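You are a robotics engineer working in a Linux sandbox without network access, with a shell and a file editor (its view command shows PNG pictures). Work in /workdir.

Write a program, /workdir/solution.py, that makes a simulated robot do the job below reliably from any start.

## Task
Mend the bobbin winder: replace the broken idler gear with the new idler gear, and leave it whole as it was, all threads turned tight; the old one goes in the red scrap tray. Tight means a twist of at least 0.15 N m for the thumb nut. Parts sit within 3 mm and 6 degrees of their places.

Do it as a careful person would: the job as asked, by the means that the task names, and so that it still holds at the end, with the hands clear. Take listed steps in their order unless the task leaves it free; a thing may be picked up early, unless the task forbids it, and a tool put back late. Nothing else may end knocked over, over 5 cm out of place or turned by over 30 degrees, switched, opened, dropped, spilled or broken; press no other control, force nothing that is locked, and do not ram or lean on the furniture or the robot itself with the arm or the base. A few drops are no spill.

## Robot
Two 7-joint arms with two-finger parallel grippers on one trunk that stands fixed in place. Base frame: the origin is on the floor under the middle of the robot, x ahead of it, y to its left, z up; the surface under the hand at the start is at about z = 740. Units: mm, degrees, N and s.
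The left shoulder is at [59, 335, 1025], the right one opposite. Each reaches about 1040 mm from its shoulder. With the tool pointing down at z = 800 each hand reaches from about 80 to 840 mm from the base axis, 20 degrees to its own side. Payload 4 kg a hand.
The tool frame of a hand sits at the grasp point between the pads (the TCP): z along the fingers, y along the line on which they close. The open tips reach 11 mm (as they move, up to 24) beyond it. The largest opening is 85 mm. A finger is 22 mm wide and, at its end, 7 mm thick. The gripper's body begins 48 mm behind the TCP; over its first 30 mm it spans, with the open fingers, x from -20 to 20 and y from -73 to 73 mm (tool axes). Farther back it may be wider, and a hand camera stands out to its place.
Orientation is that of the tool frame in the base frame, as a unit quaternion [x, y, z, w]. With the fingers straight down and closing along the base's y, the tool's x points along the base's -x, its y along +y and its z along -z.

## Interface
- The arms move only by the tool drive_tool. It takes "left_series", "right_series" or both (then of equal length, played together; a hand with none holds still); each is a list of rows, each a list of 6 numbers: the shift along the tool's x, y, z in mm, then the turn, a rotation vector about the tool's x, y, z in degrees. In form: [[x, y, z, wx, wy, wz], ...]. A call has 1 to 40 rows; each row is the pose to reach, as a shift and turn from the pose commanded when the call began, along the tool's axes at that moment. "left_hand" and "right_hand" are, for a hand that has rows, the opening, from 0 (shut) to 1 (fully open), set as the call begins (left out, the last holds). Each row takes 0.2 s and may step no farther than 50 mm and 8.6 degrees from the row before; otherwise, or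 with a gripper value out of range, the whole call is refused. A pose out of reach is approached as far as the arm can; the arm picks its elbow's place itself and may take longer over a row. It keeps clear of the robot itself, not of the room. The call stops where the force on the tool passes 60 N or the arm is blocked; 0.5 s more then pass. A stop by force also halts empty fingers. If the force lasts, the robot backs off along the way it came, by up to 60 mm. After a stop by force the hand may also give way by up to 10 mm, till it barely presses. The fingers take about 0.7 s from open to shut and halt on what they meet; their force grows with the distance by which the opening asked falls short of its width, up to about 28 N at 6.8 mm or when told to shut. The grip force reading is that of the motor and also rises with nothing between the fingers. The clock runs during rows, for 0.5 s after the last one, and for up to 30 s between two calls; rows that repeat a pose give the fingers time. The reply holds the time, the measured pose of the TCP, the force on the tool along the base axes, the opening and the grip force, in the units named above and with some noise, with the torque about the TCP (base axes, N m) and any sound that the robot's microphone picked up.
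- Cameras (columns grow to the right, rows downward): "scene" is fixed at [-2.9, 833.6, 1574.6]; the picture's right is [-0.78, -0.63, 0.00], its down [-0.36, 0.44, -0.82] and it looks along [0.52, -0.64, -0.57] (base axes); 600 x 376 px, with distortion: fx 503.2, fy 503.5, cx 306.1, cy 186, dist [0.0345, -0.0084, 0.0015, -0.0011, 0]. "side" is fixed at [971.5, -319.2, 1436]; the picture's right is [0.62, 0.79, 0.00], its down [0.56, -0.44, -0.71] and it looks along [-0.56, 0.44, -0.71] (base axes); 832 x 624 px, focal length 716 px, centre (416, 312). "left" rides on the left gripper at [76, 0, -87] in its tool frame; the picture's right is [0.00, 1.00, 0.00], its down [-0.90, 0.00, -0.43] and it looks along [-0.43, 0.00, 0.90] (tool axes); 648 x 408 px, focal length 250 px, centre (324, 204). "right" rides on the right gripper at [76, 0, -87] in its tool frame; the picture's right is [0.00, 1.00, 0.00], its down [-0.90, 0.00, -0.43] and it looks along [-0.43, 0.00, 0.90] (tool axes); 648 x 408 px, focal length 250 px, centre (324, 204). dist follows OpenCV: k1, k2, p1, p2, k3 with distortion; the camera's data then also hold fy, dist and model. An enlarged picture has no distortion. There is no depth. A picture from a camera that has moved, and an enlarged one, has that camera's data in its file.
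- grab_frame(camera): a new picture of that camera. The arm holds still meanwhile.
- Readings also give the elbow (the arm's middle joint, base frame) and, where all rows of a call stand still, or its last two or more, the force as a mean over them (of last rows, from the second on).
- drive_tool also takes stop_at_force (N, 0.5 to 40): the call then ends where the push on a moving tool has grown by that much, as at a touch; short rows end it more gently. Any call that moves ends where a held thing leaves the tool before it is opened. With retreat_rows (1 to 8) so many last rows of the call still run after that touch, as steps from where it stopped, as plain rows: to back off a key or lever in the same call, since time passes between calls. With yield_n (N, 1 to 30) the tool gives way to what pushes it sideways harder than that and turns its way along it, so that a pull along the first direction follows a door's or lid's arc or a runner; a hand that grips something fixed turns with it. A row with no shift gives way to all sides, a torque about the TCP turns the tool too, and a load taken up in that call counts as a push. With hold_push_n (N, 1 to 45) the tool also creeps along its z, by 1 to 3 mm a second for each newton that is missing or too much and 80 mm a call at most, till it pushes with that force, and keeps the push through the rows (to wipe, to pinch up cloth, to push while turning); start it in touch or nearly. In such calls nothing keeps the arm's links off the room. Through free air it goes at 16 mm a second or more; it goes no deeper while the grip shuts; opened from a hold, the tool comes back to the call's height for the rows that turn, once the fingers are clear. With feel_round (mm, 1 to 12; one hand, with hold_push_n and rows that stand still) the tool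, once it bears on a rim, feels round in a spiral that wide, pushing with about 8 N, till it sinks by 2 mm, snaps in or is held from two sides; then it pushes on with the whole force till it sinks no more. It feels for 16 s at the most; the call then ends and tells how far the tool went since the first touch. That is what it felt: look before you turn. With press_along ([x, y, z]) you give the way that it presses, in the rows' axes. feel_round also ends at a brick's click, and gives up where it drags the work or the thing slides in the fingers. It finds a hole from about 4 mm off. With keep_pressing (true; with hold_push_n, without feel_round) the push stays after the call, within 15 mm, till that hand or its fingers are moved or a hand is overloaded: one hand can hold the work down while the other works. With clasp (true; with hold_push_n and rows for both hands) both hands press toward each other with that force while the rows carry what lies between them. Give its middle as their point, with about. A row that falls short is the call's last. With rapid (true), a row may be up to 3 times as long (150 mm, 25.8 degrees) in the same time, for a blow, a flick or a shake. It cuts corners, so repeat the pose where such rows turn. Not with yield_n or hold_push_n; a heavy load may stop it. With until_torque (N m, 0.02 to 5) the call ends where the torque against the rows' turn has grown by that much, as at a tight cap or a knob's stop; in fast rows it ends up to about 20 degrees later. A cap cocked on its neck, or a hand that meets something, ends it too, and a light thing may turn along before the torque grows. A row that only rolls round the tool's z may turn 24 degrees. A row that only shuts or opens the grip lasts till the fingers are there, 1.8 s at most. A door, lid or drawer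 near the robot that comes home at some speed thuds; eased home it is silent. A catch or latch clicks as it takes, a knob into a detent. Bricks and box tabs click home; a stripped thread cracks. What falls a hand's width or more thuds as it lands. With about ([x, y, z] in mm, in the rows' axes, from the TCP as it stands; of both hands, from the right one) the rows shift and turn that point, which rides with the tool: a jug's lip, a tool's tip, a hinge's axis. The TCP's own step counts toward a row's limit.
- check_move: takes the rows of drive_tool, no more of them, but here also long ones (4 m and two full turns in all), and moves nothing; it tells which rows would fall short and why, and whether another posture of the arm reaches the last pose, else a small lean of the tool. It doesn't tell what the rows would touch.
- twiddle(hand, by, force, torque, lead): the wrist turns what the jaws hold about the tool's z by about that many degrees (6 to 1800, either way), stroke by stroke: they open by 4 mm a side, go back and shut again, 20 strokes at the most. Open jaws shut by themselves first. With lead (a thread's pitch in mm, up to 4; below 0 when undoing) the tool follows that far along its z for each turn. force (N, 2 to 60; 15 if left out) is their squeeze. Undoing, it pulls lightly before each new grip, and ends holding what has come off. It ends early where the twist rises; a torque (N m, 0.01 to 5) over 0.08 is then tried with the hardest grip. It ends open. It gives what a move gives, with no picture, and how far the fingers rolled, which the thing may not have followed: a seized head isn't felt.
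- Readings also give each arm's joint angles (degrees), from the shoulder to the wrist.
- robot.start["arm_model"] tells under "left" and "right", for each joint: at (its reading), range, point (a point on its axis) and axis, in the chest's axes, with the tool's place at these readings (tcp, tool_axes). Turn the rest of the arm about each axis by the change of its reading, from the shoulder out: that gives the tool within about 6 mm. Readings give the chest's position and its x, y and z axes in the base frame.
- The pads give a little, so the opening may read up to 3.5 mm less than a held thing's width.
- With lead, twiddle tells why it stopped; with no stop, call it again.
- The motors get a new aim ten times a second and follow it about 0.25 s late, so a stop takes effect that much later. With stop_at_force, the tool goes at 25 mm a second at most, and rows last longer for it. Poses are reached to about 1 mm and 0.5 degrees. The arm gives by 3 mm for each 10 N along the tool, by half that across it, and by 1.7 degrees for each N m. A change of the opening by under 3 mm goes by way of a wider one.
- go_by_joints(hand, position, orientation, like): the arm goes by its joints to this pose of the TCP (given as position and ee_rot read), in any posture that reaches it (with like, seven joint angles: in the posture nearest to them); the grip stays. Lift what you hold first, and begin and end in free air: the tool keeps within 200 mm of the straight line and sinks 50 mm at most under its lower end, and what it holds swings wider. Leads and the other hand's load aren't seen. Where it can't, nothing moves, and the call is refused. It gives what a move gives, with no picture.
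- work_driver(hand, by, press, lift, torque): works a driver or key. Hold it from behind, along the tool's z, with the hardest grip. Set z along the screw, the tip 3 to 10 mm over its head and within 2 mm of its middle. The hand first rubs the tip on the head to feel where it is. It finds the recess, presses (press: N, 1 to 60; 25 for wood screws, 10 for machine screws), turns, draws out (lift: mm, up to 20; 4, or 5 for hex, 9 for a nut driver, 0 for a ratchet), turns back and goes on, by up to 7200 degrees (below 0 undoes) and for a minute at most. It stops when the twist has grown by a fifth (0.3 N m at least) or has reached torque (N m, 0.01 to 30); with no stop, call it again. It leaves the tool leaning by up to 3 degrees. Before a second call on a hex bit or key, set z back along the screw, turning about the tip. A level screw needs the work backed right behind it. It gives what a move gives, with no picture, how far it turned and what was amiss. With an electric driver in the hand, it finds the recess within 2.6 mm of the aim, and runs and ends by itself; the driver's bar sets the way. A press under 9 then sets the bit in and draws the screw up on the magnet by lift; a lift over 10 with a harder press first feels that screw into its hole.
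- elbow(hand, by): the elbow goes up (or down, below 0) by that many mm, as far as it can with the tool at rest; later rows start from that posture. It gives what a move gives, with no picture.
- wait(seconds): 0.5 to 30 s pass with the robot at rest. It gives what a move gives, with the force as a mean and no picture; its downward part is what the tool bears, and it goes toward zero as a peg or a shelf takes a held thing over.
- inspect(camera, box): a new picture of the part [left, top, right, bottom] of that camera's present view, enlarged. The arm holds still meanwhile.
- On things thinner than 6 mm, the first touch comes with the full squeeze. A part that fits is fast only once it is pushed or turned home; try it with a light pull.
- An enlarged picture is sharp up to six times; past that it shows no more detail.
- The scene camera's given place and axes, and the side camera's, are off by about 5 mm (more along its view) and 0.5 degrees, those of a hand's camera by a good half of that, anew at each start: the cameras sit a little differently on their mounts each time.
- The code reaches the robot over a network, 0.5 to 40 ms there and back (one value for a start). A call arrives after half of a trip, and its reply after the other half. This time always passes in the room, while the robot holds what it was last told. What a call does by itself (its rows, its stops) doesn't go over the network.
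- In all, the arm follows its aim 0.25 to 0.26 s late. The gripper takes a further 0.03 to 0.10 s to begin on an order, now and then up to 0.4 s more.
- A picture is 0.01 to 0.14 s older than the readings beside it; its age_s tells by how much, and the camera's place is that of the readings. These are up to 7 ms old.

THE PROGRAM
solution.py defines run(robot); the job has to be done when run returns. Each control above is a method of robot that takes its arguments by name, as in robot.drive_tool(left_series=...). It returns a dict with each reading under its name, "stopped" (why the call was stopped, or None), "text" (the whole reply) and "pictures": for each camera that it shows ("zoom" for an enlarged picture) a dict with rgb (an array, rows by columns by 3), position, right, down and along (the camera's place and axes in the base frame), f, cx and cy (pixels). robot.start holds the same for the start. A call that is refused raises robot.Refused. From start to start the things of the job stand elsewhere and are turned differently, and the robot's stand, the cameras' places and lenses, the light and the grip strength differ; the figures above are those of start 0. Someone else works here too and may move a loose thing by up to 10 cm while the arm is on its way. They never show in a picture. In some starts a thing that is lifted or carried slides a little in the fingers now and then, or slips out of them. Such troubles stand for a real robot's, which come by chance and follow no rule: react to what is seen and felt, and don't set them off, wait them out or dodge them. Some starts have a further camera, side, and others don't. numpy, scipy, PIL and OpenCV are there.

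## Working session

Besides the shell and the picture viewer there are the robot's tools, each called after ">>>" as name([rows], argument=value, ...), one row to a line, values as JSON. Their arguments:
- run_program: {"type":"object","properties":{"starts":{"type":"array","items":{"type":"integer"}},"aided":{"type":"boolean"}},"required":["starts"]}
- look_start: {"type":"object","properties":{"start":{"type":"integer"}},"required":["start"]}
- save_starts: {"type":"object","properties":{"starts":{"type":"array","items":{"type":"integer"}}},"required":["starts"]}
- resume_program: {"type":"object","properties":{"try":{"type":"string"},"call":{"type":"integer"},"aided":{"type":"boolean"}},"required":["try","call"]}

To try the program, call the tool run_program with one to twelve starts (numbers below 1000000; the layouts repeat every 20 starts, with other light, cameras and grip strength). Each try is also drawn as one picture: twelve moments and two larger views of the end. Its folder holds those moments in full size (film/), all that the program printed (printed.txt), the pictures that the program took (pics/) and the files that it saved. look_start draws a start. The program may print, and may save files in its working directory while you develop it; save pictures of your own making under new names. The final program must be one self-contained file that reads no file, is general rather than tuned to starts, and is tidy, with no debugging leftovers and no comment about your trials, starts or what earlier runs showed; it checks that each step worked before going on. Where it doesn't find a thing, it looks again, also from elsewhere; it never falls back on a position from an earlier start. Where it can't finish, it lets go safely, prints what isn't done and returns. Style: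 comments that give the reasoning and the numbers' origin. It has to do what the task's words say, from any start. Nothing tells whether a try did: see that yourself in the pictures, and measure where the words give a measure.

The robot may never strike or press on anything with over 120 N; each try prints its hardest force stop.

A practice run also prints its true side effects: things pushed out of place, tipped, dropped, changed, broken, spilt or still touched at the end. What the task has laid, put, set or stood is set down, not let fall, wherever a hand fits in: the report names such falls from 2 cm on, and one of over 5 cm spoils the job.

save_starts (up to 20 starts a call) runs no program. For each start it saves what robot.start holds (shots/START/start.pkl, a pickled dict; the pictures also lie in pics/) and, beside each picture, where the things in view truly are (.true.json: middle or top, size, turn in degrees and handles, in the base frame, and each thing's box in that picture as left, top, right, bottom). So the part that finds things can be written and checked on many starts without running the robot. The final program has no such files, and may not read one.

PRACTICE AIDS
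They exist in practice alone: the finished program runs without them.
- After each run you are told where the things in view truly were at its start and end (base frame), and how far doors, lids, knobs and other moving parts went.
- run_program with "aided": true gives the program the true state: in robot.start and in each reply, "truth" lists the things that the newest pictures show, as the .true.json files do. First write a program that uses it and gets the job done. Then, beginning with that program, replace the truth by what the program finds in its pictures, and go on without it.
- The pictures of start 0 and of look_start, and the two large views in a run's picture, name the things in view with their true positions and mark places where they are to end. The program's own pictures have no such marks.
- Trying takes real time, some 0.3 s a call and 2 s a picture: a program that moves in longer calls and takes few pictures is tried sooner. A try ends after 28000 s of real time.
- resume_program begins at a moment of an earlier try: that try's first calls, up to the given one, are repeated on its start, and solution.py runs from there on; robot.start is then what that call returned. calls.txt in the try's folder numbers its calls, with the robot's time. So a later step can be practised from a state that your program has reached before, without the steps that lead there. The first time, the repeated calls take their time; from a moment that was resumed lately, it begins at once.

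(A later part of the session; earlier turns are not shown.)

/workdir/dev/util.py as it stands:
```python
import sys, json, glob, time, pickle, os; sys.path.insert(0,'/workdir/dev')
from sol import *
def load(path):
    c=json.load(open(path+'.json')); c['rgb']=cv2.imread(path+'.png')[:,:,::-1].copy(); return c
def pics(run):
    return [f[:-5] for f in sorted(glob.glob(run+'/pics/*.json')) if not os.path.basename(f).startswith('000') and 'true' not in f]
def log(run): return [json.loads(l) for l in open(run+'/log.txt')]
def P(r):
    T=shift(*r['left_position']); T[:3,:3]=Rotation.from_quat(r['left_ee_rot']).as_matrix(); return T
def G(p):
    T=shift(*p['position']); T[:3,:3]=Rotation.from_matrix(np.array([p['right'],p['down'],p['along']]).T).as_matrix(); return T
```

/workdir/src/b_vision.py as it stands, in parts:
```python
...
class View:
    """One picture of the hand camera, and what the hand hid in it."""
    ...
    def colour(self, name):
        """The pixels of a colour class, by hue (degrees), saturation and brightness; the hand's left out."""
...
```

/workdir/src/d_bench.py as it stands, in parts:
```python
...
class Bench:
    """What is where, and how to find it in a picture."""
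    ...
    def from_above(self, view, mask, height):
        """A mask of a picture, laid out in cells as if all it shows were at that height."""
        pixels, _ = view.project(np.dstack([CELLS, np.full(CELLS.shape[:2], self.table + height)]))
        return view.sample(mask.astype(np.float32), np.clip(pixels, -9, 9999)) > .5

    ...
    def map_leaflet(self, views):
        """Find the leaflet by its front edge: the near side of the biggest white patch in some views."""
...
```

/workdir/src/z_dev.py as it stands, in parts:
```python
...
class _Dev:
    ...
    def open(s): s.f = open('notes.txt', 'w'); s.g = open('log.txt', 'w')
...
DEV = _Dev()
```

>>> run_program(starts=[132,133,134,135,136,137,138,139], aided=true)

```text
start 132: the program ran to its end; ended at 36 s after 37 calls; force stops 0; side effects: none; picture: runs/034_start132/film.png
truly, at the start (base frame, mm): bobbin winder bed middle [364.0, 108.0, 773.0], turned -55.0 degrees; drive gear middle [344.0, 136.0, 784.0], turned -55.0 degrees; spindle gear middle [388.0, 72.0, 787.0], turned -55.0 degrees; idler gear middle [367.0, 509.0, 751.0], turned 64.0 degrees; bridge plate middle [363.0, 109.0, 790.0], turned -55.0 degrees; thumb nut middle [320.0, 171.0, 802.0], turned -55.0 degrees; thumb nut middle [407.0, 46.0, 802.0], turned -55.0 degrees; crank middle [330.0, 127.0, 820.0], turned -55.0 degrees; broken idler gear middle [371.0, 97.0, 773.0], turned -55.0 degrees; red scrap tray top [476.0, -74.0, 744.0], turned 89.0 degrees; scrap tray middle [476.0, -74.0, 748.0], turned -91.0 degrees; bobbin winder leaflet middle [690.0, 189.0, 873.0], turned -98.0 degrees; spares dish middle [397.0, 410.0, 748.0], turned -90.0 degrees
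truly, at the end (base frame, mm): bobbin winder bed middle [364.0, 108.0, 773.0], turned -55.0 degrees; drive gear middle [344.0, 136.0, 784.0], turned -55.0 degrees; spindle gear middle [388.0, 72.0, 787.0], turned -55.0 degrees; idler gear middle [367.0, 509.0, 751.0], turned 64.0 degrees; bridge plate middle [363.0, 109.0, 790.0], turned -55.0 degrees; thumb nut middle [320.0, 171.0, 802.0], turned -55.0 degrees; thumb nut middle [407.0, 46.0, 802.0], turned -55.0 degrees; crank middle [330.0, 127.0, 820.0], turned -55.0 degrees; broken idler gear middle [371.0, 97.0, 773.0], turned -55.0 degrees; red scrap tray top [476.0, -74.0, 744.0], turned 89.0 degrees; scrap tray middle [476.0, -74.0, 748.0], turned -91.0 degrees; spares dish middle [397.0, 410.0, 748.0], turned -90.0 degrees; bobbin winder leaflet middle [690.0, 189.0, 873.0], turned -98.0 degrees

start 133: the program ran to its end; ended at 39 s after 37 calls; force stops 0; side effects: none; picture: runs/034_start133/film.png
truly, at the start (base frame, mm): bobbin winder bed middle [459.0, 82.0, 773.0], turned -113.0 degrees; drive gear middle [473.0, 114.0, 784.0], turned -113.0 degrees; spindle gear middle [442.0, 43.0, 787.0], turned -113.0 degrees; idler gear middle [455.0, 251.0, 751.0], turned -20.0 degrees; bridge plate middle [459.0, 83.0, 790.0], turned -113.0 degrees; thumb nut middle [489.0, 153.0, 802.0], turned -113.0 degrees; thumb nut middle [430.0, 13.0, 802.0], turned -113.0 degrees; crank middle [457.0, 121.0, 820.0], turned -113.0 degrees; broken idler gear middle [454.0, 70.0, 773.0], turned -113.0 degrees; red scrap tray top [538.0, -103.0, 744.0], turned 82.0 degrees; spares dish middle [446.0, 363.0, 748.0], turned -87.0 degrees; scrap tray middle [538.0, -103.0, 748.0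], turned -98.0 degrees; bobbin winder leaflet middle [728.0, 166.0, 873.0], turned -85.0 degrees
truly, at the end (base frame, mm): bobbin winder bed middle [459.0, 82.0, 773.0], turned -113.0 degrees; drive gear middle [473.0, 114.0, 784.0], turned -113.0 degrees; spindle gear middle [442.0, 43.0, 787.0], turned -113.0 degrees; idler gear middle [455.0, 251.0, 751.0], turned -20.0 degrees; bridge plate middle [459.0, 83.0, 790.0], turned -113.0 degrees; thumb nut middle [489.0, 153.0, 802.0], turned -113.0 degrees; thumb nut middle [430.0, 13.0, 802.0], turned -113.0 degrees; crank middle [457.0, 121.0, 820.0], turned -113.0 degrees; broken idler gear middle [454.0, 70.0, 773.0], turned -113.0 degrees; red scrap tray top [538.0, -103.0, 744.0], turned 82.0 degrees; scrap tray middle [538.0, -103.0, 748.0], turned -98.0 degrees; bobbin winder leaflet middle [728.0, 166.0, 873.0], turned -85.0 degrees; spares dish middle [446.0, 363.0, 748.0], turned -87.0 degrees

start 134: the program ran to its end; ended at 38 s after 38 calls; force stops 0; side effects: none; picture: runs/034_start134/film.png
truly, at the start (base frame, mm): bobbin winder bed middle [320.0, 106.0, 773.0], turned -136.0 degrees; drive gear middle [345.0, 130.0, 784.0], turned -136.0 degrees; spindle gear middle [289.0, 76.0, 787.0], turned -136.0 degrees; idler gear middle [427.0, 285.0, 751.0], turned -57.0 degrees; bridge plate middle [321.0, 107.0, 790.0], turned -136.0 degrees; thumb nut middle [375.0, 159.0, 802.0], turned -136.0 degrees; thumb nut middle [266.0, 54.0, 802.0], turned -136.0 degrees; crank middle [333.0, 142.0, 820.0], turned -136.0 degrees; broken idler gear middle [310.0, 97.0, 773.0], turned -136.0 degrees; red scrap tray top [500.0, 121.0, 744.0], turned -9.0 degrees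; spares dish middle [387.0, 418.0, 748.0], turned -96.0 degrees; bobbin winder leaflet middle [696.0, 185.0, 873.0], turned -96.0 degrees; scrap tray middle [500.0, 121.0, 748.0], turned 171.0 degrees
truly, at the end (base frame, mm): bobbin winder bed middle [320.0, 106.0, 773.0], turned -136.0 degrees; drive gear middle [345.0, 130.0, 784.0], turned -136.0 degrees; spindle gear middle [289.0, 76.0, 787.0], turned -136.0 degrees; idler gear middle [427.0, 285.0, 751.0], turned -57.0 degrees; bridge plate middle [321.0, 107.0, 790.0], turned -136.0 degrees; thumb nut middle [375.0, 159.0, 802.0], turned -136.0 degrees; thumb nut middle [266.0, 54.0, 802.0], turned -136.0 degrees; crank middle [333.0, 142.0, 820.0], turned -136.0 degrees; broken idler gear middle [310.0, 97.0, 773.0], turned -136.0 degrees; red scrap tray top [500.0, 121.0, 744.0], turned -9.0 degrees; scrap tray middle [500.0, 121.0, 748.0], turned 171.0 degrees; spares dish middle [387.0, 418.0, 748.0], turned -96.0 degrees; bobbin winder leaflet middle [696.0, 185.0, 873.0], turned -96.0 degrees

start 135: the program ran to its end; ended at 40 s after 40 calls; force stops 0; side effects: none; picture: runs/034_start135/film.png
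truly, at the start (base frame, mm): bobbin winder bed middle [452.0, 115.0, 773.0], turned -42.0 degrees; drive gear middle [426.0, 138.0, 784.0], turned -42.0 degrees; spindle gear middle [484.0, 86.0, 787.0], turned -42.0 degrees; idler gear middle [266.0, 246.0, 751.0], turned 154.0 degrees; bridge plate middle [451.0, 115.0, 790.0], turned -42.0 degrees; thumb nut middle [394.0, 166.0, 802.0], turned -42.0 degrees; thumb nut middle [508.0, 65.0, 802.0], turned -42.0 degrees; crank middle [414.0, 125.0, 820.0], turned -42.0 degrees; broken idler gear middle [461.0, 106.0, 773.0], turned -42.0 degrees; red scrap tray top [475.0, -77.0, 744.0], turned 88.0 degrees; scrap tray middle [475.0, -77.0, 748.0], turned -92.0 degrees; bobbin winder leaflet middle [706.0, 162.0, 873.0], turned -83.0 degrees; spares dish middle [428.0, 428.0, 748.0], turned -90.0 degrees
truly, at the end (base frame, mm): bobbin winder bed middle [452.0, 115.0, 773.0], turned -42.0 degrees; drive gear middle [426.0, 138.0, 784.0], turned -42.0 degrees; spindle gear middle [484.0, 86.0, 787.0], turned -42.0 degrees; idler gear middle [266.0, 246.0, 751.0], turned 154.0 degrees; bridge plate middle [451.0, 115.0, 790.0], turned -42.0 degrees; thumb nut middle [394.0, 166.0, 802.0], turned -42.0 degrees; thumb nut middle [508.0, 65.0, 802.0], turned -42.0 degrees; crank middle [414.0, 125.0, 820.0], turned -42.0 degrees; broken idler gear middle [461.0, 106.0, 773.0], turned -42.0 degrees; red scrap tray top [475.0, -77.0, 744.0], turned 88.0 degrees; scrap tray middle [475.0, -77.0, 748.0], turned -92.0 degrees; bobbin winder leaflet middle [706.0, 162.0, 873.0], turned -83.0 degrees; spares dish middle [428.0, 428.0, 748.0], turned -90.0 degrees

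start 136: the program ran to its end; ended at 40 s after 39 calls; force stops 0; side effects: none; picture: runs/034_start136/film.png
truly, at the start (base frame, mm): bobbin winder bed middle [484.0, 196.0, 773.0], turned -98.0 degrees; drive gear middle [489.0, 231.0, 784.0], turned -98.0 degrees; spindle gear middle [478.0, 153.0, 787.0], turned -98.0 degrees; idler gear middle [478.0, 355.0, 751.0], turned -78.0 degrees; bridge plate middle [484.0, 197.0, 790.0], turned -98.0 degrees; thumb nut middle [494.0, 272.0, 802.0], turned -98.0 degrees; thumb nut middle [474.0, 122.0, 802.0], turned -98.0 degrees; crank middle [472.0, 233.0, 820.0], turned -98.0 degrees; broken idler gear middle [482.0, 183.0, 773.0], turned -98.0 degrees; red scrap tray top [573.0, -12.0, 744.0], turned 69.0 degrees; scrap tray middle [573.0, -12.0, 748.0], turned -111.0 degrees; spares dish middle [533.0, 427.0, 748.0], turned -79.0 degrees; bobbin winder leaflet middle [793.0, 189.0, 873.0], turned -79.0 degrees
truly, at the end (base frame, mm): bobbin winder bed middle [484.0, 196.0, 773.0], turned -98.0 degrees; drive gear middle [489.0, 231.0, 784.0], turned -98.0 degrees; spindle gear middle [478.0, 153.0, 787.0], turned -98.0 degrees; idler gear middle [478.0, 355.0, 751.0], turned -78.0 degrees; bridge plate middle [484.0, 197.0, 790.0], turned -98.0 degrees; thumb nut middle [494.0, 272.0, 802.0], turned -98.0 degrees; thumb nut middle [474.0, 122.0, 802.0], turned -98.0 degrees; crank middle [472.0, 233.0, 820.0], turned -98.0 degrees; broken idler gear middle [482.0, 183.0, 773.0], turned -98.0 degrees; red scrap tray top [573.0, -12.0, 744.0], turned 69.0 degrees; scrap tray middle [573.0, -12.0, 748.0], turned -111.0 degrees; spares dish middle [533.0, 427.0, 748.0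], turned -79.0 degrees; bobbin winder leaflet middle [793.0, 189.0, 873.0], turned -79.0 degrees

start 137: the program ran to its end; ended at 52 s after 37 calls; force stops 0; side effects: none; picture: runs/034_start137/film.png
truly, at the start (base frame, mm): bobbin winder bed middle [495.0, 138.0, 773.0], turned -74.0 degrees; drive gear middle [485.0, 171.0, 784.0], turned -74.0 degrees; spindle gear middle [507.0, 97.0, 787.0], turned -74.0 degrees; idler gear middle [302.0, 144.0, 751.0], turned 74.0 degrees; bridge plate middle [495.0, 139.0, 790.0], turned -74.0 degrees; thumb nut middle [473.0, 212.0, 802.0], turned -74.0 degrees; thumb nut middle [516.0, 66.0, 802.0], turned -74.0 degrees; crank middle [469.0, 167.0, 820.0], turned -74.0 degrees; broken idler gear middle [498.0, 125.0, 773.0], turned -74.0 degrees; red scrap tray top [542.0, -137.0, 744.0], turned 81.0 degrees; spares dish middle [459.0, 365.0, 748.0], turned -85.0 degrees; bobbin winder leaflet middle [725.0, 127.0, 873.0], turned -89.0 degrees; scrap tray middle [542.0, -137.0, 748.0], turned -99.0 degrees
truly, at the end (base frame, mm): bobbin winder bed middle [495.0, 138.0, 773.0], turned -74.0 degrees; drive gear middle [485.0, 171.0, 784.0], turned -74.0 degrees; spindle gear middle [507.0, 97.0, 787.0], turned -74.0 degrees; idler gear middle [302.0, 144.0, 751.0], turned 74.0 degrees; bridge plate middle [495.0, 139.0, 790.0], turned -74.0 degrees; thumb nut middle [473.0, 212.0, 802.0], turned -74.0 degrees; thumb nut middle [516.0, 66.0, 802.0], turned -74.0 degrees; crank middle [469.0, 167.0, 820.0], turned -74.0 degrees; broken idler gear middle [498.0, 125.0, 773.0], turned -74.0 degrees; red scrap tray top [542.0, -137.0, 744.0], turned 81.0 degrees; bobbin winder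 leaflet middle [725.0, 127.0, 873.0], turned -89.0 degrees; spares dish middle [459.0, 365.0, 748.0], turned -85.0 degrees; scrap tray middle [542.0, -137.0, 748.0], turned -99.0 degrees

start 138: the program ran to its end; ended at 49 s after 38 calls; force stops 0; side effects: none; picture: runs/034_start138/film.png
truly, at the start (base frame, mm): bobbin winder bed middle [467.0, -63.0, 773.0], turned -89.0 degrees; drive gear middle [466.0, -28.0, 784.0], turned -89.0 degrees; spindle gear middle [468.0, -106.0, 787.0], turned -89.0 degrees; idler gear middle [432.0, 98.0, 751.0], turned 0.0 degrees; bridge plate middle [467.0, -62.0, 790.0], turned -89.0 degrees; thumb nut middle [466.0, 14.0, 802.0], turned -89.0 degrees; thumb nut middle [468.0, -138.0, 802.0], turned -89.0 degrees; crank middle [450.0, -29.0, 820.0], turned -89.0 degrees; broken idler gear middle [467.0, -76.0, 773.0], turned -89.0 degrees; red scrap tray top [582.0, -188.0, 744.0], turned 92.0 degrees; spares dish middle [497.0, 310.0, 748.0], turned -90.0 degrees; scrap tray middle [582.0, -188.0, 748.0], turned -88.0 degrees; bobbin winder leaflet middle [777.0, 69.0, 873.0], turned -84.0 degrees
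truly, at the end (base frame, mm): bobbin winder bed middle [467.0, -63.0, 773.0], turned -89.0 degrees; drive gear middle [466.0, -28.0, 784.0], turned -89.0 degrees; spindle gear middle [468.0, -106.0, 787.0], turned -89.0 degrees; idler gear middle [432.0, 98.0, 751.0], turned 0.0 degrees; bridge plate middle [467.0, -62.0, 790.0], turned -89.0 degrees; thumb nut middle [466.0, 14.0, 802.0], turned -89.0 degrees; thumb nut middle [468.0, -138.0, 802.0], turned -89.0 degrees; crank middle [450.0, -29.0, 820.0], turned -89.0 degrees; broken idler gear middle [467.0, -76.0, 773.0], turned -89.0 degrees; red scrap tray top [582.0, -188.0, 744.0], turned 92.0 degrees; scrap tray middle [582.0, -188.0, 748.0], turned -88.0 degrees; bobbin winder leaflet middle [777.0, 69.0, 873.0], turned -84.0 degrees; spares dish middle [497.0, 310.0, 748.0], turned -90.0 degrees

start 139: the program ran to its end; ended at 51 s after 37 calls; force stops 0; side effects: none; picture: runs/034_start139/film.png
truly, at the start (base frame, mm): bobbin winder bed middle [535.0, 120.0, 773.0], turned -128.0 degrees; drive gear middle [556.0, 147.0, 784.0], turned -128.0 degrees; spindle gear middle [509.0, 86.0, 787.0], turned -128.0 degrees; idler gear middle [372.0, 272.0, 751.0], turned 10.0 degrees; bridge plate middle [536.0, 120.0, 790.0], turned -128.0 degrees; thumb nut middle [582.0, 181.0, 802.0], turned -128.0 degrees; thumb nut middle [489.0, 60.0, 802.0], turned -128.0 degrees; crank middle [543.0, 157.0, 820.0], turned -128.0 degrees; broken idler gear middle [527.0, 109.0, 773.0], turned -128.0 degrees; red scrap tray top [532.0, -81.0, 744.0], turned -56.0 degrees; spares dish middle [504.0, 307.0, 748.0], turned -91.0 degrees; scrap tray middle [532.0, -81.0, 748.0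], turned 124.0 degrees
truly, at the end (base frame, mm): bobbin winder bed middle [535.0, 120.0, 773.0], turned -128.0 degrees; drive gear middle [556.0, 147.0, 784.0], turned -128.0 degrees; spindle gear middle [509.0, 86.0, 787.0], turned -128.0 degrees; idler gear middle [372.0, 272.0, 751.0], turned 10.0 degrees; bridge plate middle [536.0, 120.0, 790.0], turned -128.0 degrees; thumb nut middle [582.0, 181.0, 802.0], turned -128.0 degrees; thumb nut middle [489.0, 60.0, 802.0], turned -128.0 degrees; crank middle [543.0, 157.0, 820.0], turned -128.0 degrees; broken idler gear middle [527.0, 109.0, 773.0], turned -128.0 degrees; red scrap tray top [532.0, -81.0, 744.0], turned -56.0 degrees; spares dish middle [504.0, 307.0, 748.0], turned -91.0 degrees; scrap tray middle [532.0, -81.0, 748.0], turned 124.0 degrees; bobbin winder leaflet middle [800.0, 60.0, 873.0], turned -95.0 degrees
```

```bash
cd /workdir; for d in runs/03[34]*; do echo "${d:14} $(grep ' leaflet (' $d/notes.txt | sed 's/.*leaflet (/(/; s/ 7[34][0-9].[0-9] |//; s/ t0.0//' | tr '\n' ' ') T $(grep -m1 "truth.*leaflet" $d/notes.txt | sed "s/.*leaflet', //" | cut -c1-32) | $(grep calibrated $d/notes.txt | sed 's/.*calibrated \(.\).*share \([0-9.]*\) mount \[[^,]*,[^,]*, \([^,]*\),.*/\1 \2 z\3/' | tr '\n' ' ') | $(grep ' fit ' $d/notes.txt | tail -6 | sed 's/.*score \([0-9.]*\) d .*, \(.*\)\]/\1 \2/' | awk '{printf NR%2?$1" ":"("$2") "}')"; done
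python3 - <<'E'
import cv2,numpy as np,glob
ims=[cv2.resize(cv2.imread(f),(740,233)) for f in sorted(glob.glob('/workdir/runs/033*/leaflet.png'))]
cv2.imwrite('/tmp/c.png',np.vstack([np.hstack(ims[i:i+2]) for i in range(0,12,2)]))
E
```

```text
200 (790.4 154.8 3.4) half 210.62 (781.3 142.7 3.4) half 213.37  T [782.0, 143.0, 873.0], -86.0, 0, | 4 0.75 z7.36  | 0.98 (-0.22) 0.98 (-0.23) 0.97 (1.13) 
201 (696.1 108.9 -0.1) half 213.0 (696.0 112.3 0.2) half 214.0  T [693.0, 112.0, 873.0], -90.0, 0, | 4 0.75 z-3.36  | 0.98 (0.02) 0.98 (-0.29) 0.99 (0.58) 
202 (719.8 149.0 -4.2) half 212.56 (719.1 152.7 -3.8) half 213.46  T [719.0, 151.0, 873.0], -94.0, 0, | 4 0.69 z-2.18  | 0.98 (0.03) 0.98 (-0.5) 0.97 (0.48) 
203 (711.5 57.9 8.9) half 213.56 (708.1 55.5 8.6) half 213.41  T [703.0, 57.0, 873.0], -81.0, 0,  | 4 0.75 z0.07  | 0.98 (-0.37) 0.99 (-0.09) 0.98 (0.65) 
204 (686.9 180.1 -4.7) half 214.73 (680.5 184.5 -3.9) half 213.48  T [680.0, 180.0, 873.0], -95.0, 0, | 4 0.94 z-0.98  | 0.99 (-0.32) 0.98 (-0.24) 0.96 (-0.53) 
205 (829.5 95.1 3.0) half 263.78 (825.1 91.1 3.1) half 259.77  T [826.0, 41.0, 873.0], -87.0, 0,  | 4 0.71 z7.09  | 0.91 (-0.26) 0.98 (-0.45) 0.99 (1.67) 
206 (750.3 98.1 7.8) half 212.98 (746.3 136.1 7.8) half 243.36  T [749.0, 97.0, 873.0], -82.0, 0,  | 4 0.79 z-1.55  | 0.92 (-0.57) 0.94 (-0.43) 0.98 (0.59) 
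207 (791.5 205.3 -4.0) half 218.52 (786.5 201.5 -4.5) half 213.65  T [786.0, 204.0, 873.0], -94.0, 0, | 4 0.71 z6.67  | 0.87 (-0.38) 0.87 (-0.05) 0.99 (0.6) 
208 (790.6 78.1 1.2) half 214.05 (787.5 75.3 1.4) half 213.06  T [786.0, 76.0, 873.0], -89.0, 0,  | 4 0.82 z2.34  | 0.98 (-0.12) 0.99 (-0.15) 0.99 (0.17) 
209 (745.5 20.5 10.4) half 216.57 (746.9 26.1 10.8) half 213.8  T [742.0, 27.0, 873.0], -80.0, 0,  | 4 0.76 z6.57  | 0.99 (-0.21) 0.88 (-0.35) 0.96 (-0.01) 
210 (694.5 167.4 5.6) half 217.03 (691.4 171.3 6.1) half 214.22  T [689.0, 166.0, 873.0], -84.0, 0, | 4 0.63 z4.39  | 0.98 (-0.27) 0.99 (-0.32) 0.99 (0.5) 
211 (861.7 96.5 -1.5) half 244.94 (855.5 95.1 -1.7) half 241.92  T [852.0, 60.0, 873.0], -92.0, 0,  | 4 0.8 z3.09  | 0.99 (-0.1) 0.97 (-0.42) 0.98 (-0.46) 
132 (693.7 191.3 -8.2) half 213.16 (690.8 191.4 -7.5) half 213.84  T [690.0, 189.0, 873.0], -98.0, 0, | 4 0.87 z-2.08  | 0.98 (0.01) 0.97 (-0.27) 0.97 (1.2) 
133 (734.4 165.4 4.4) half 212.63 (731.6 168.2 4.9) half 212.77  T [728.0, 166.0, 873.0], -85.0, 0, | 4 0.84 z0.65  | 0.97 (-0.06) 0.98 (0.11) 1.00 (0.85) 
134 (702.0 187.2 -5.8) half 218.12 (695.2 188.0 -5.4) half 213.94  T [696.0, 185.0, 873.0], -96.0, 0, | 4 0.72 z7.46  | 0.98 (-0.38) 0.98 (-0.2) 0.96 (0.46) 
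135 (712.2 163.3 6.7) half 219.52 (710.2 163.0 6.6) half 213.4  T [706.0, 162.0, 873.0], -83.0, 0, | 4 0.76 z9.17  | 0.98 (-0.04) 0.98 (-0.51) 0.98 (0.17) 
136 (798.0 186.4 11.0) half 215.94 (793.2 191.1 10.8) half 212.79  T [793.0, 189.0, 873.0], -79.0, 0, | 4 0.67 z4.34  | 0.98 (-0.13) 0.98 (-0.08) 0.99 (0.4) 
137 (726.9 126.3 0.8) half 215.02 (726.9 128.3 0.8) half 213.02  T [725.0, 127.0, 873.0], -89.0, 0, | 4 0.79 z2.32  | 0.97 (-0.48) 0.96 (-0.69) 0.97 (1.0) 
138 (784.1 70.1 5.4) half 213.96 (779.2 69.2 5.4) half 212.96  T [777.0, 69.0, 873.0], -84.0, 0,  | 4 0.78 z-1.33  | 0.96 (-0.41) 0.98 (-0.27) 0.98 (0.17) 
139 (808.2 59.9 -4.8) half 214.77 (804.1 60.7 -4.4) half 212.62  T [800.0, 60.0, 873.0], -95.0, 0,  | 4 0.9 z3.83  | 0.97 (-0.27) 0.94 (-0.08) 0.99 (0.39) 
```

View /tmp/c.png

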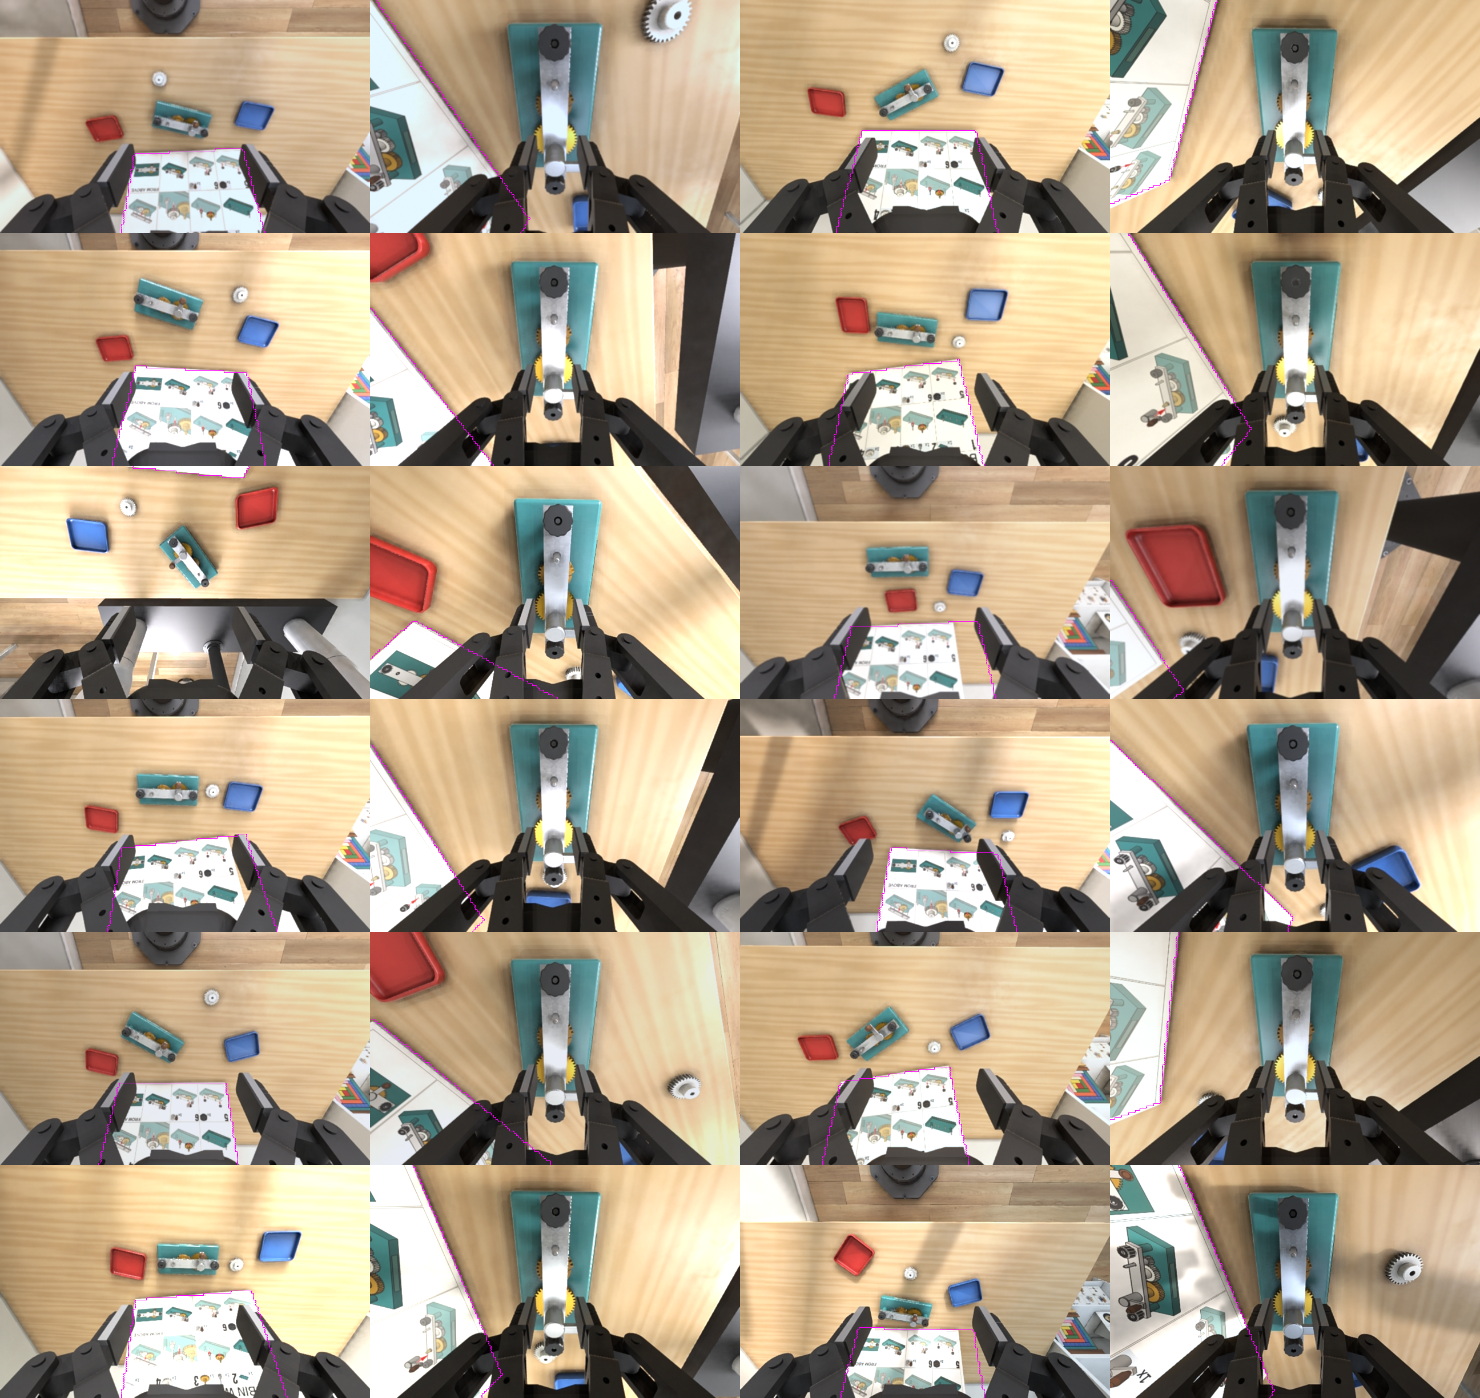

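```bash
cd /workdir; for s in 204 205; do grep -E " fit |travel|survey" runs/033_start$s/notes.txt | head -32 | cut -c1-130; echo; done
cat > dev/t25.py <<'E'
import sys; sys.path.insert(0,'/workdir/dev')
from util import *
class Cam: pass
ims=[]
for run in sorted(glob.glob('/workdir/runs/03[34]*')):
    F=pickle.load(open(run+'/fits.pkl','rb')); PP=pics(run)
    cam=Cam(); cam.error,cam.gains=F[-1]['error'],F[0]['gains']
    vs=[View(load(PP[k]),cam,o) for k,o in ((1,0),(2,85))]
    B=Bench(None,cam); DEV.note=lambda *a: print(run[-3:],*a) if a[0]=='leaflet' else 0
    B.map_leaflet(vs)
    if run[-3:] in ('205','206','211'):
        w=[B.from_above(v,v.colour('pale'),0) for v in vs]
        ims.append((np.dstack([w[0],w[1],B.slope>0])*255).astype(np.uint8)[200:,100:650])
        ims.append(cv2.resize(load(PP[1])['rgb'][:,:,::-1],(550,350)))
cv2.imwrite('/tmp/c.png',np.vstack([np.hstack(ims[i:i+2]) for i in range(0,6,2)]))
E
python3 dev/t25.py | grep -E "205|206|211"
```

```text
8 20.8    fit 1 BED+ pic 4 (353.1 113.2 740.3 | 37.5 t0.0) score 0.97 d [5.0, 3.95, 0.28]
9 20.8    fit 2 TRAY pic 5 (495.7 -71.4 740.1 | 100.8 t0.0) score 0.88 d [-0.66, -0.27, 0.09]
10 20.8    fit 3 TRAY pic 6 (424.7 417.2 738.6 | 82.9 t0.0) score 0.54 d [-1.05, -0.12, -1.43]
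11 20.8    fit 4 GEAR pic 7 (502.4 287.0 739.7 | 8.1 t0.0) score 0.97 d [2.05, 0.81, -0.35]
11 20.8 survey [('winder', '(353.1 113.2 740.0 | -142.5 t0.0)'), ('red tray', '(495.7 -71.4 740.0 | 100.8 t0.0)'), ('blue dish', '
11 20.8   travel (433.1 33.2 783.7 | 27.0 t180.0) 9 top 1068.73
13 27.9   travel (362.6 116.5 881.9 | 19.1 t180.0) 5 top 881.87
15 30.1   travel (346.8 121.0 881.9 | 129.1 t180.0) 6 top 881.87
17 32.4   travel (348.0 104.7 881.9 | -120.9 t180.0) 6 top 881.98
19 35.0   travel (380.9 134.6 869.7 | 127.5 t180.0) 6 top 879.92
21 37.4   travel (400.0 130.0 1110.0 | -0.0 t180.0) 7 top 1110.0
24 40.4    fit 5 TRAY pic 13 (494.4 -69.8 740.1 | 101.8 t0.0) score 0.89 d [-1.18, -0.32, 0.24]
25 40.4    fit 6 TRAY pic 14 (416.3 414.4 741.2 | 82.3 t0.0) score 0.43 d [-0.1, -3.22, 1.35]
26 40.4    fit 7 GEAR pic 15 (495.3 288.5 739.3 | 9.0 t0.0) score 0.95 d [2.26, 1.21, -0.55]
26 40.4   travel (400.0 129.8 1109.3 | 0.0 t180.0) 0 top 1109.3
29 42.4    fit 8 TRAY pic 17 (416.4 414.3 741.3 | 82.3 t0.0) score 0.43 d [-0.13, -3.32, 1.41]
29 42.4   travel (400.0 130.0 1110.0 | -0.0 t180.0) 1 top 1110.0
32 44.0    fit 9 TRAY pic 19 (416.2 414.6 741.2 | 82.3 t0.0) score 0.41 d [-0.2, -3.04, 1.35]
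32 44.0   travel (400.0 130.0 1110.0 | 180.0 t180.0) 10 top 1110.01
35 48.0    fit 10 TRAY pic 21 (417.9 418.7 739.2 | 84.0 t0.0) score 0.84 d [0.53, -0.57, -0.63]
35 48.0 survey [('winder', '(349.8 113.3 739.9 | -141.5 t0.0)'), ('red tray', '(494.4 -69.8 739.9 | 101.8 t0.0)'), ('blue dish', '
36 48.0   travel (377.2 135.1 869.7 | 128.5 t180.0) 6 top 1070.48
38 50.6    fit 11 BED+ pic 23 (349.9 113.2 739.9 | -141.5 t0.0) score 0.99 d [0.16, -0.15, -0.0]
39 50.6    fit 12 CRANK pic 24 (377.3 134.9 795.5 | -141.5 t0.0) score 0.90 d [0.01, -0.03, -0.32]
39 50.6   travel (410.2 161.1 870.1 | 128.5 t180.0) 3 top 885.86
41 52.5    fit 13 BED+ pic 25 (350.5 113.3 739.9 | -141.5 t0.0) score 0.98 d [0.55, 0.09, -0.0]
42 52.5    fit 14 NUT pic 26 (410.5 161.0 793.6 | -142.0 t0.0) score 0.80 d [-0.23, -0.21, -0.24]
42 52.5   travel (351.3 113.9 846.4 | 38.5 t180.0) 7 top 885.59
44 55.3    fit 15 BED+ pic 27 (349.9 113.4 739.9 | -141.5 t0.0) score 0.96 d [-0.59, 0.11, -0.0]
45 55.3    fit 16 PLATE pic 28 (350.9 114.2 785.3 | -141.6 t0.0) score 0.97 d [0.25, 0.19, -0.53]

8 7.4    fit 1 BED+ pic 4 (463.4 47.3 741.5 | 92.2 t0.0) score 0.36 d [27.18, 6.35, 1.48]
9 7.4    fit 2 BED+ pic 5 (830.3 799.0 739.9 | 44.9 t0.0) score 0.46 d [13.22, -32.86, -0.13]
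10 7.4    fit 3 BED+ pic 6 (511.1 48.6 740.0 | 91.2 t0.0) score 0.16 d [5.85, 6.25, -0.01]
11 7.4    fit 4 TRAY pic 7 (614.6 44.6 740.5 | 94.8 t0.0) score 0.73 d [0.6, 1.94, 0.53]
12 7.4    fit 5 TRAY pic 8 (539.9 267.1 743.2 | 82.7 t0.0) score 0.78 d [-2.02, -1.87, 3.17]
13 7.4    fit 6 GEAR pic 9 (643.0 186.6 740.7 | 8.9 t0.0) score 0.83 d [3.32, 0.39, 0.67]
13 7.4   travel (399.6 130.2 1109.9 | 0.1 t179.8) 0 top 1109.88
16 10.6    fit 7 BED+ pic 11 (463.4 47.3 741.6 | 92.2 t0.0) score 0.35 d [27.19, 6.44, 1.61]
17 10.6    fit 8 BED+ pic 12 (830.0 798.7 739.9 | 44.9 t0.0) score 0.46 d [13.33, -32.84, -0.13]
18 10.6    fit 9 BED+ pic 13 (511.2 48.5 740.0 | 91.2 t0.0) score 0.16 d [5.85, 6.54, -0.01]
18 10.6   travel (400.0 130.0 1110.0 | -0.0 t180.0) 1 top 1110.0
21 13.3    fit 10 BED+ pic 15 (463.3 47.4 741.1 | 92.2 t0.0) score 0.34 d [27.3, 6.98, 1.11]
22 13.3    fit 11 BED+ pic 16 (828.5 796.8 739.9 | 44.9 t0.0) score 0.46 d [5.75, -34.76, -0.05]
23 13.3    fit 12 BED+ pic 17 (507.9 48.1 740.0 | 0.9 t0.0) score 0.19 d [2.12, 5.36, 0.01]
23 13.3   travel (400.0 130.0 1110.0 | 180.0 t180.0) 10 top 1110.1
26 18.4    fit 13 BED+ pic 19 (468.8 51.6 739.9 | 91.2 t0.0) score 0.53 d [-32.48, 5.8, -0.07]
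26 18.4 survey [('winder', '(468.8 51.6 740.0 | -88.8 t0.0)'), ('red tray', '(614.6 44.6 740.0 | 94.8 t0.0)'), ('blue dish', '(539
26 18.4   travel (568.8 151.6 783.7 | 49.2 t180.0) 10 top 1073.72
28 25.3   travel (478.1 55.4 882.3 | 22.1 t180.0) 5 top 882.34
30 27.4   travel (462.1 59.0 882.3 | 132.1 t180.0) 6 top 882.4
32 29.8   travel (464.1 42.8 882.3 | -117.9 t180.0) 6 top 882.34
34 32.6   travel (468.1 86.6 870.1 | -178.8 t180.0) 5 top 879.04
36 34.7   travel (400.0 130.0 1110.0 | -0.0 t180.0) 10 top 1110.0
39 38.4    fit 14 TRAY pic 25 (609.4 46.0 739.6 | 94.2 t0.0) score 0.69 d [-1.63, 0.13, -0.75]
40 38.4    fit 15 TRAY pic 26 (540.0 268.1 742.4 | 82.6 t0.0) score 0.84 d [-0.57, -0.4, 2.04]
41 38.4    fit 16 GEAR pic 27 (640.4 187.4 740.2 | 8.7 t0.0) score 0.93 d [4.21, 0.22, -0.11]
41 38.4 survey [('winder', '(465.6 49.1 740.3 | -89.0 t0.0)'), ('red tray', '(609.4 46.0 740.3 | 94.2 t0.0)'), ('blue dish', '(540
42 38.4   travel (464.9 84.1 870.1 | -179.0 t180.0) 10 top 1085.97
44 43.1    fit 17 BED+ pic 29 (465.2 49.4 740.3 | -89.0 t0.0) score 0.91 d [-0.35, 0.31, -0.0]
45 43.1    fit 18 CRANK pic 30 (464.6 84.1 796.1 | -88.8 t0.0) score 0.84 d [0.02, -0.27, -0.26]
45 43.1   travel (463.8 126.4 870.6 | -179.0 t180.0) 3 top 886.42
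47 45.1    fit 19 BED+ pic 31 (465.1 49.1 740.3 | -89.0 t0.0) score 0.98 d [-0.12, -0.28, -0.0]

205 leaflet (825.3 91.2 740.0 | 3.1 t0.0) half 259.76790684827176
206 leaflet (746.9 136.0 740.0 | 7.7 t0.0) half 243.38962754972513
211 leaflet (855.3 94.2 740.0 | -1.6 t0.0) half 242.92756384038884
```

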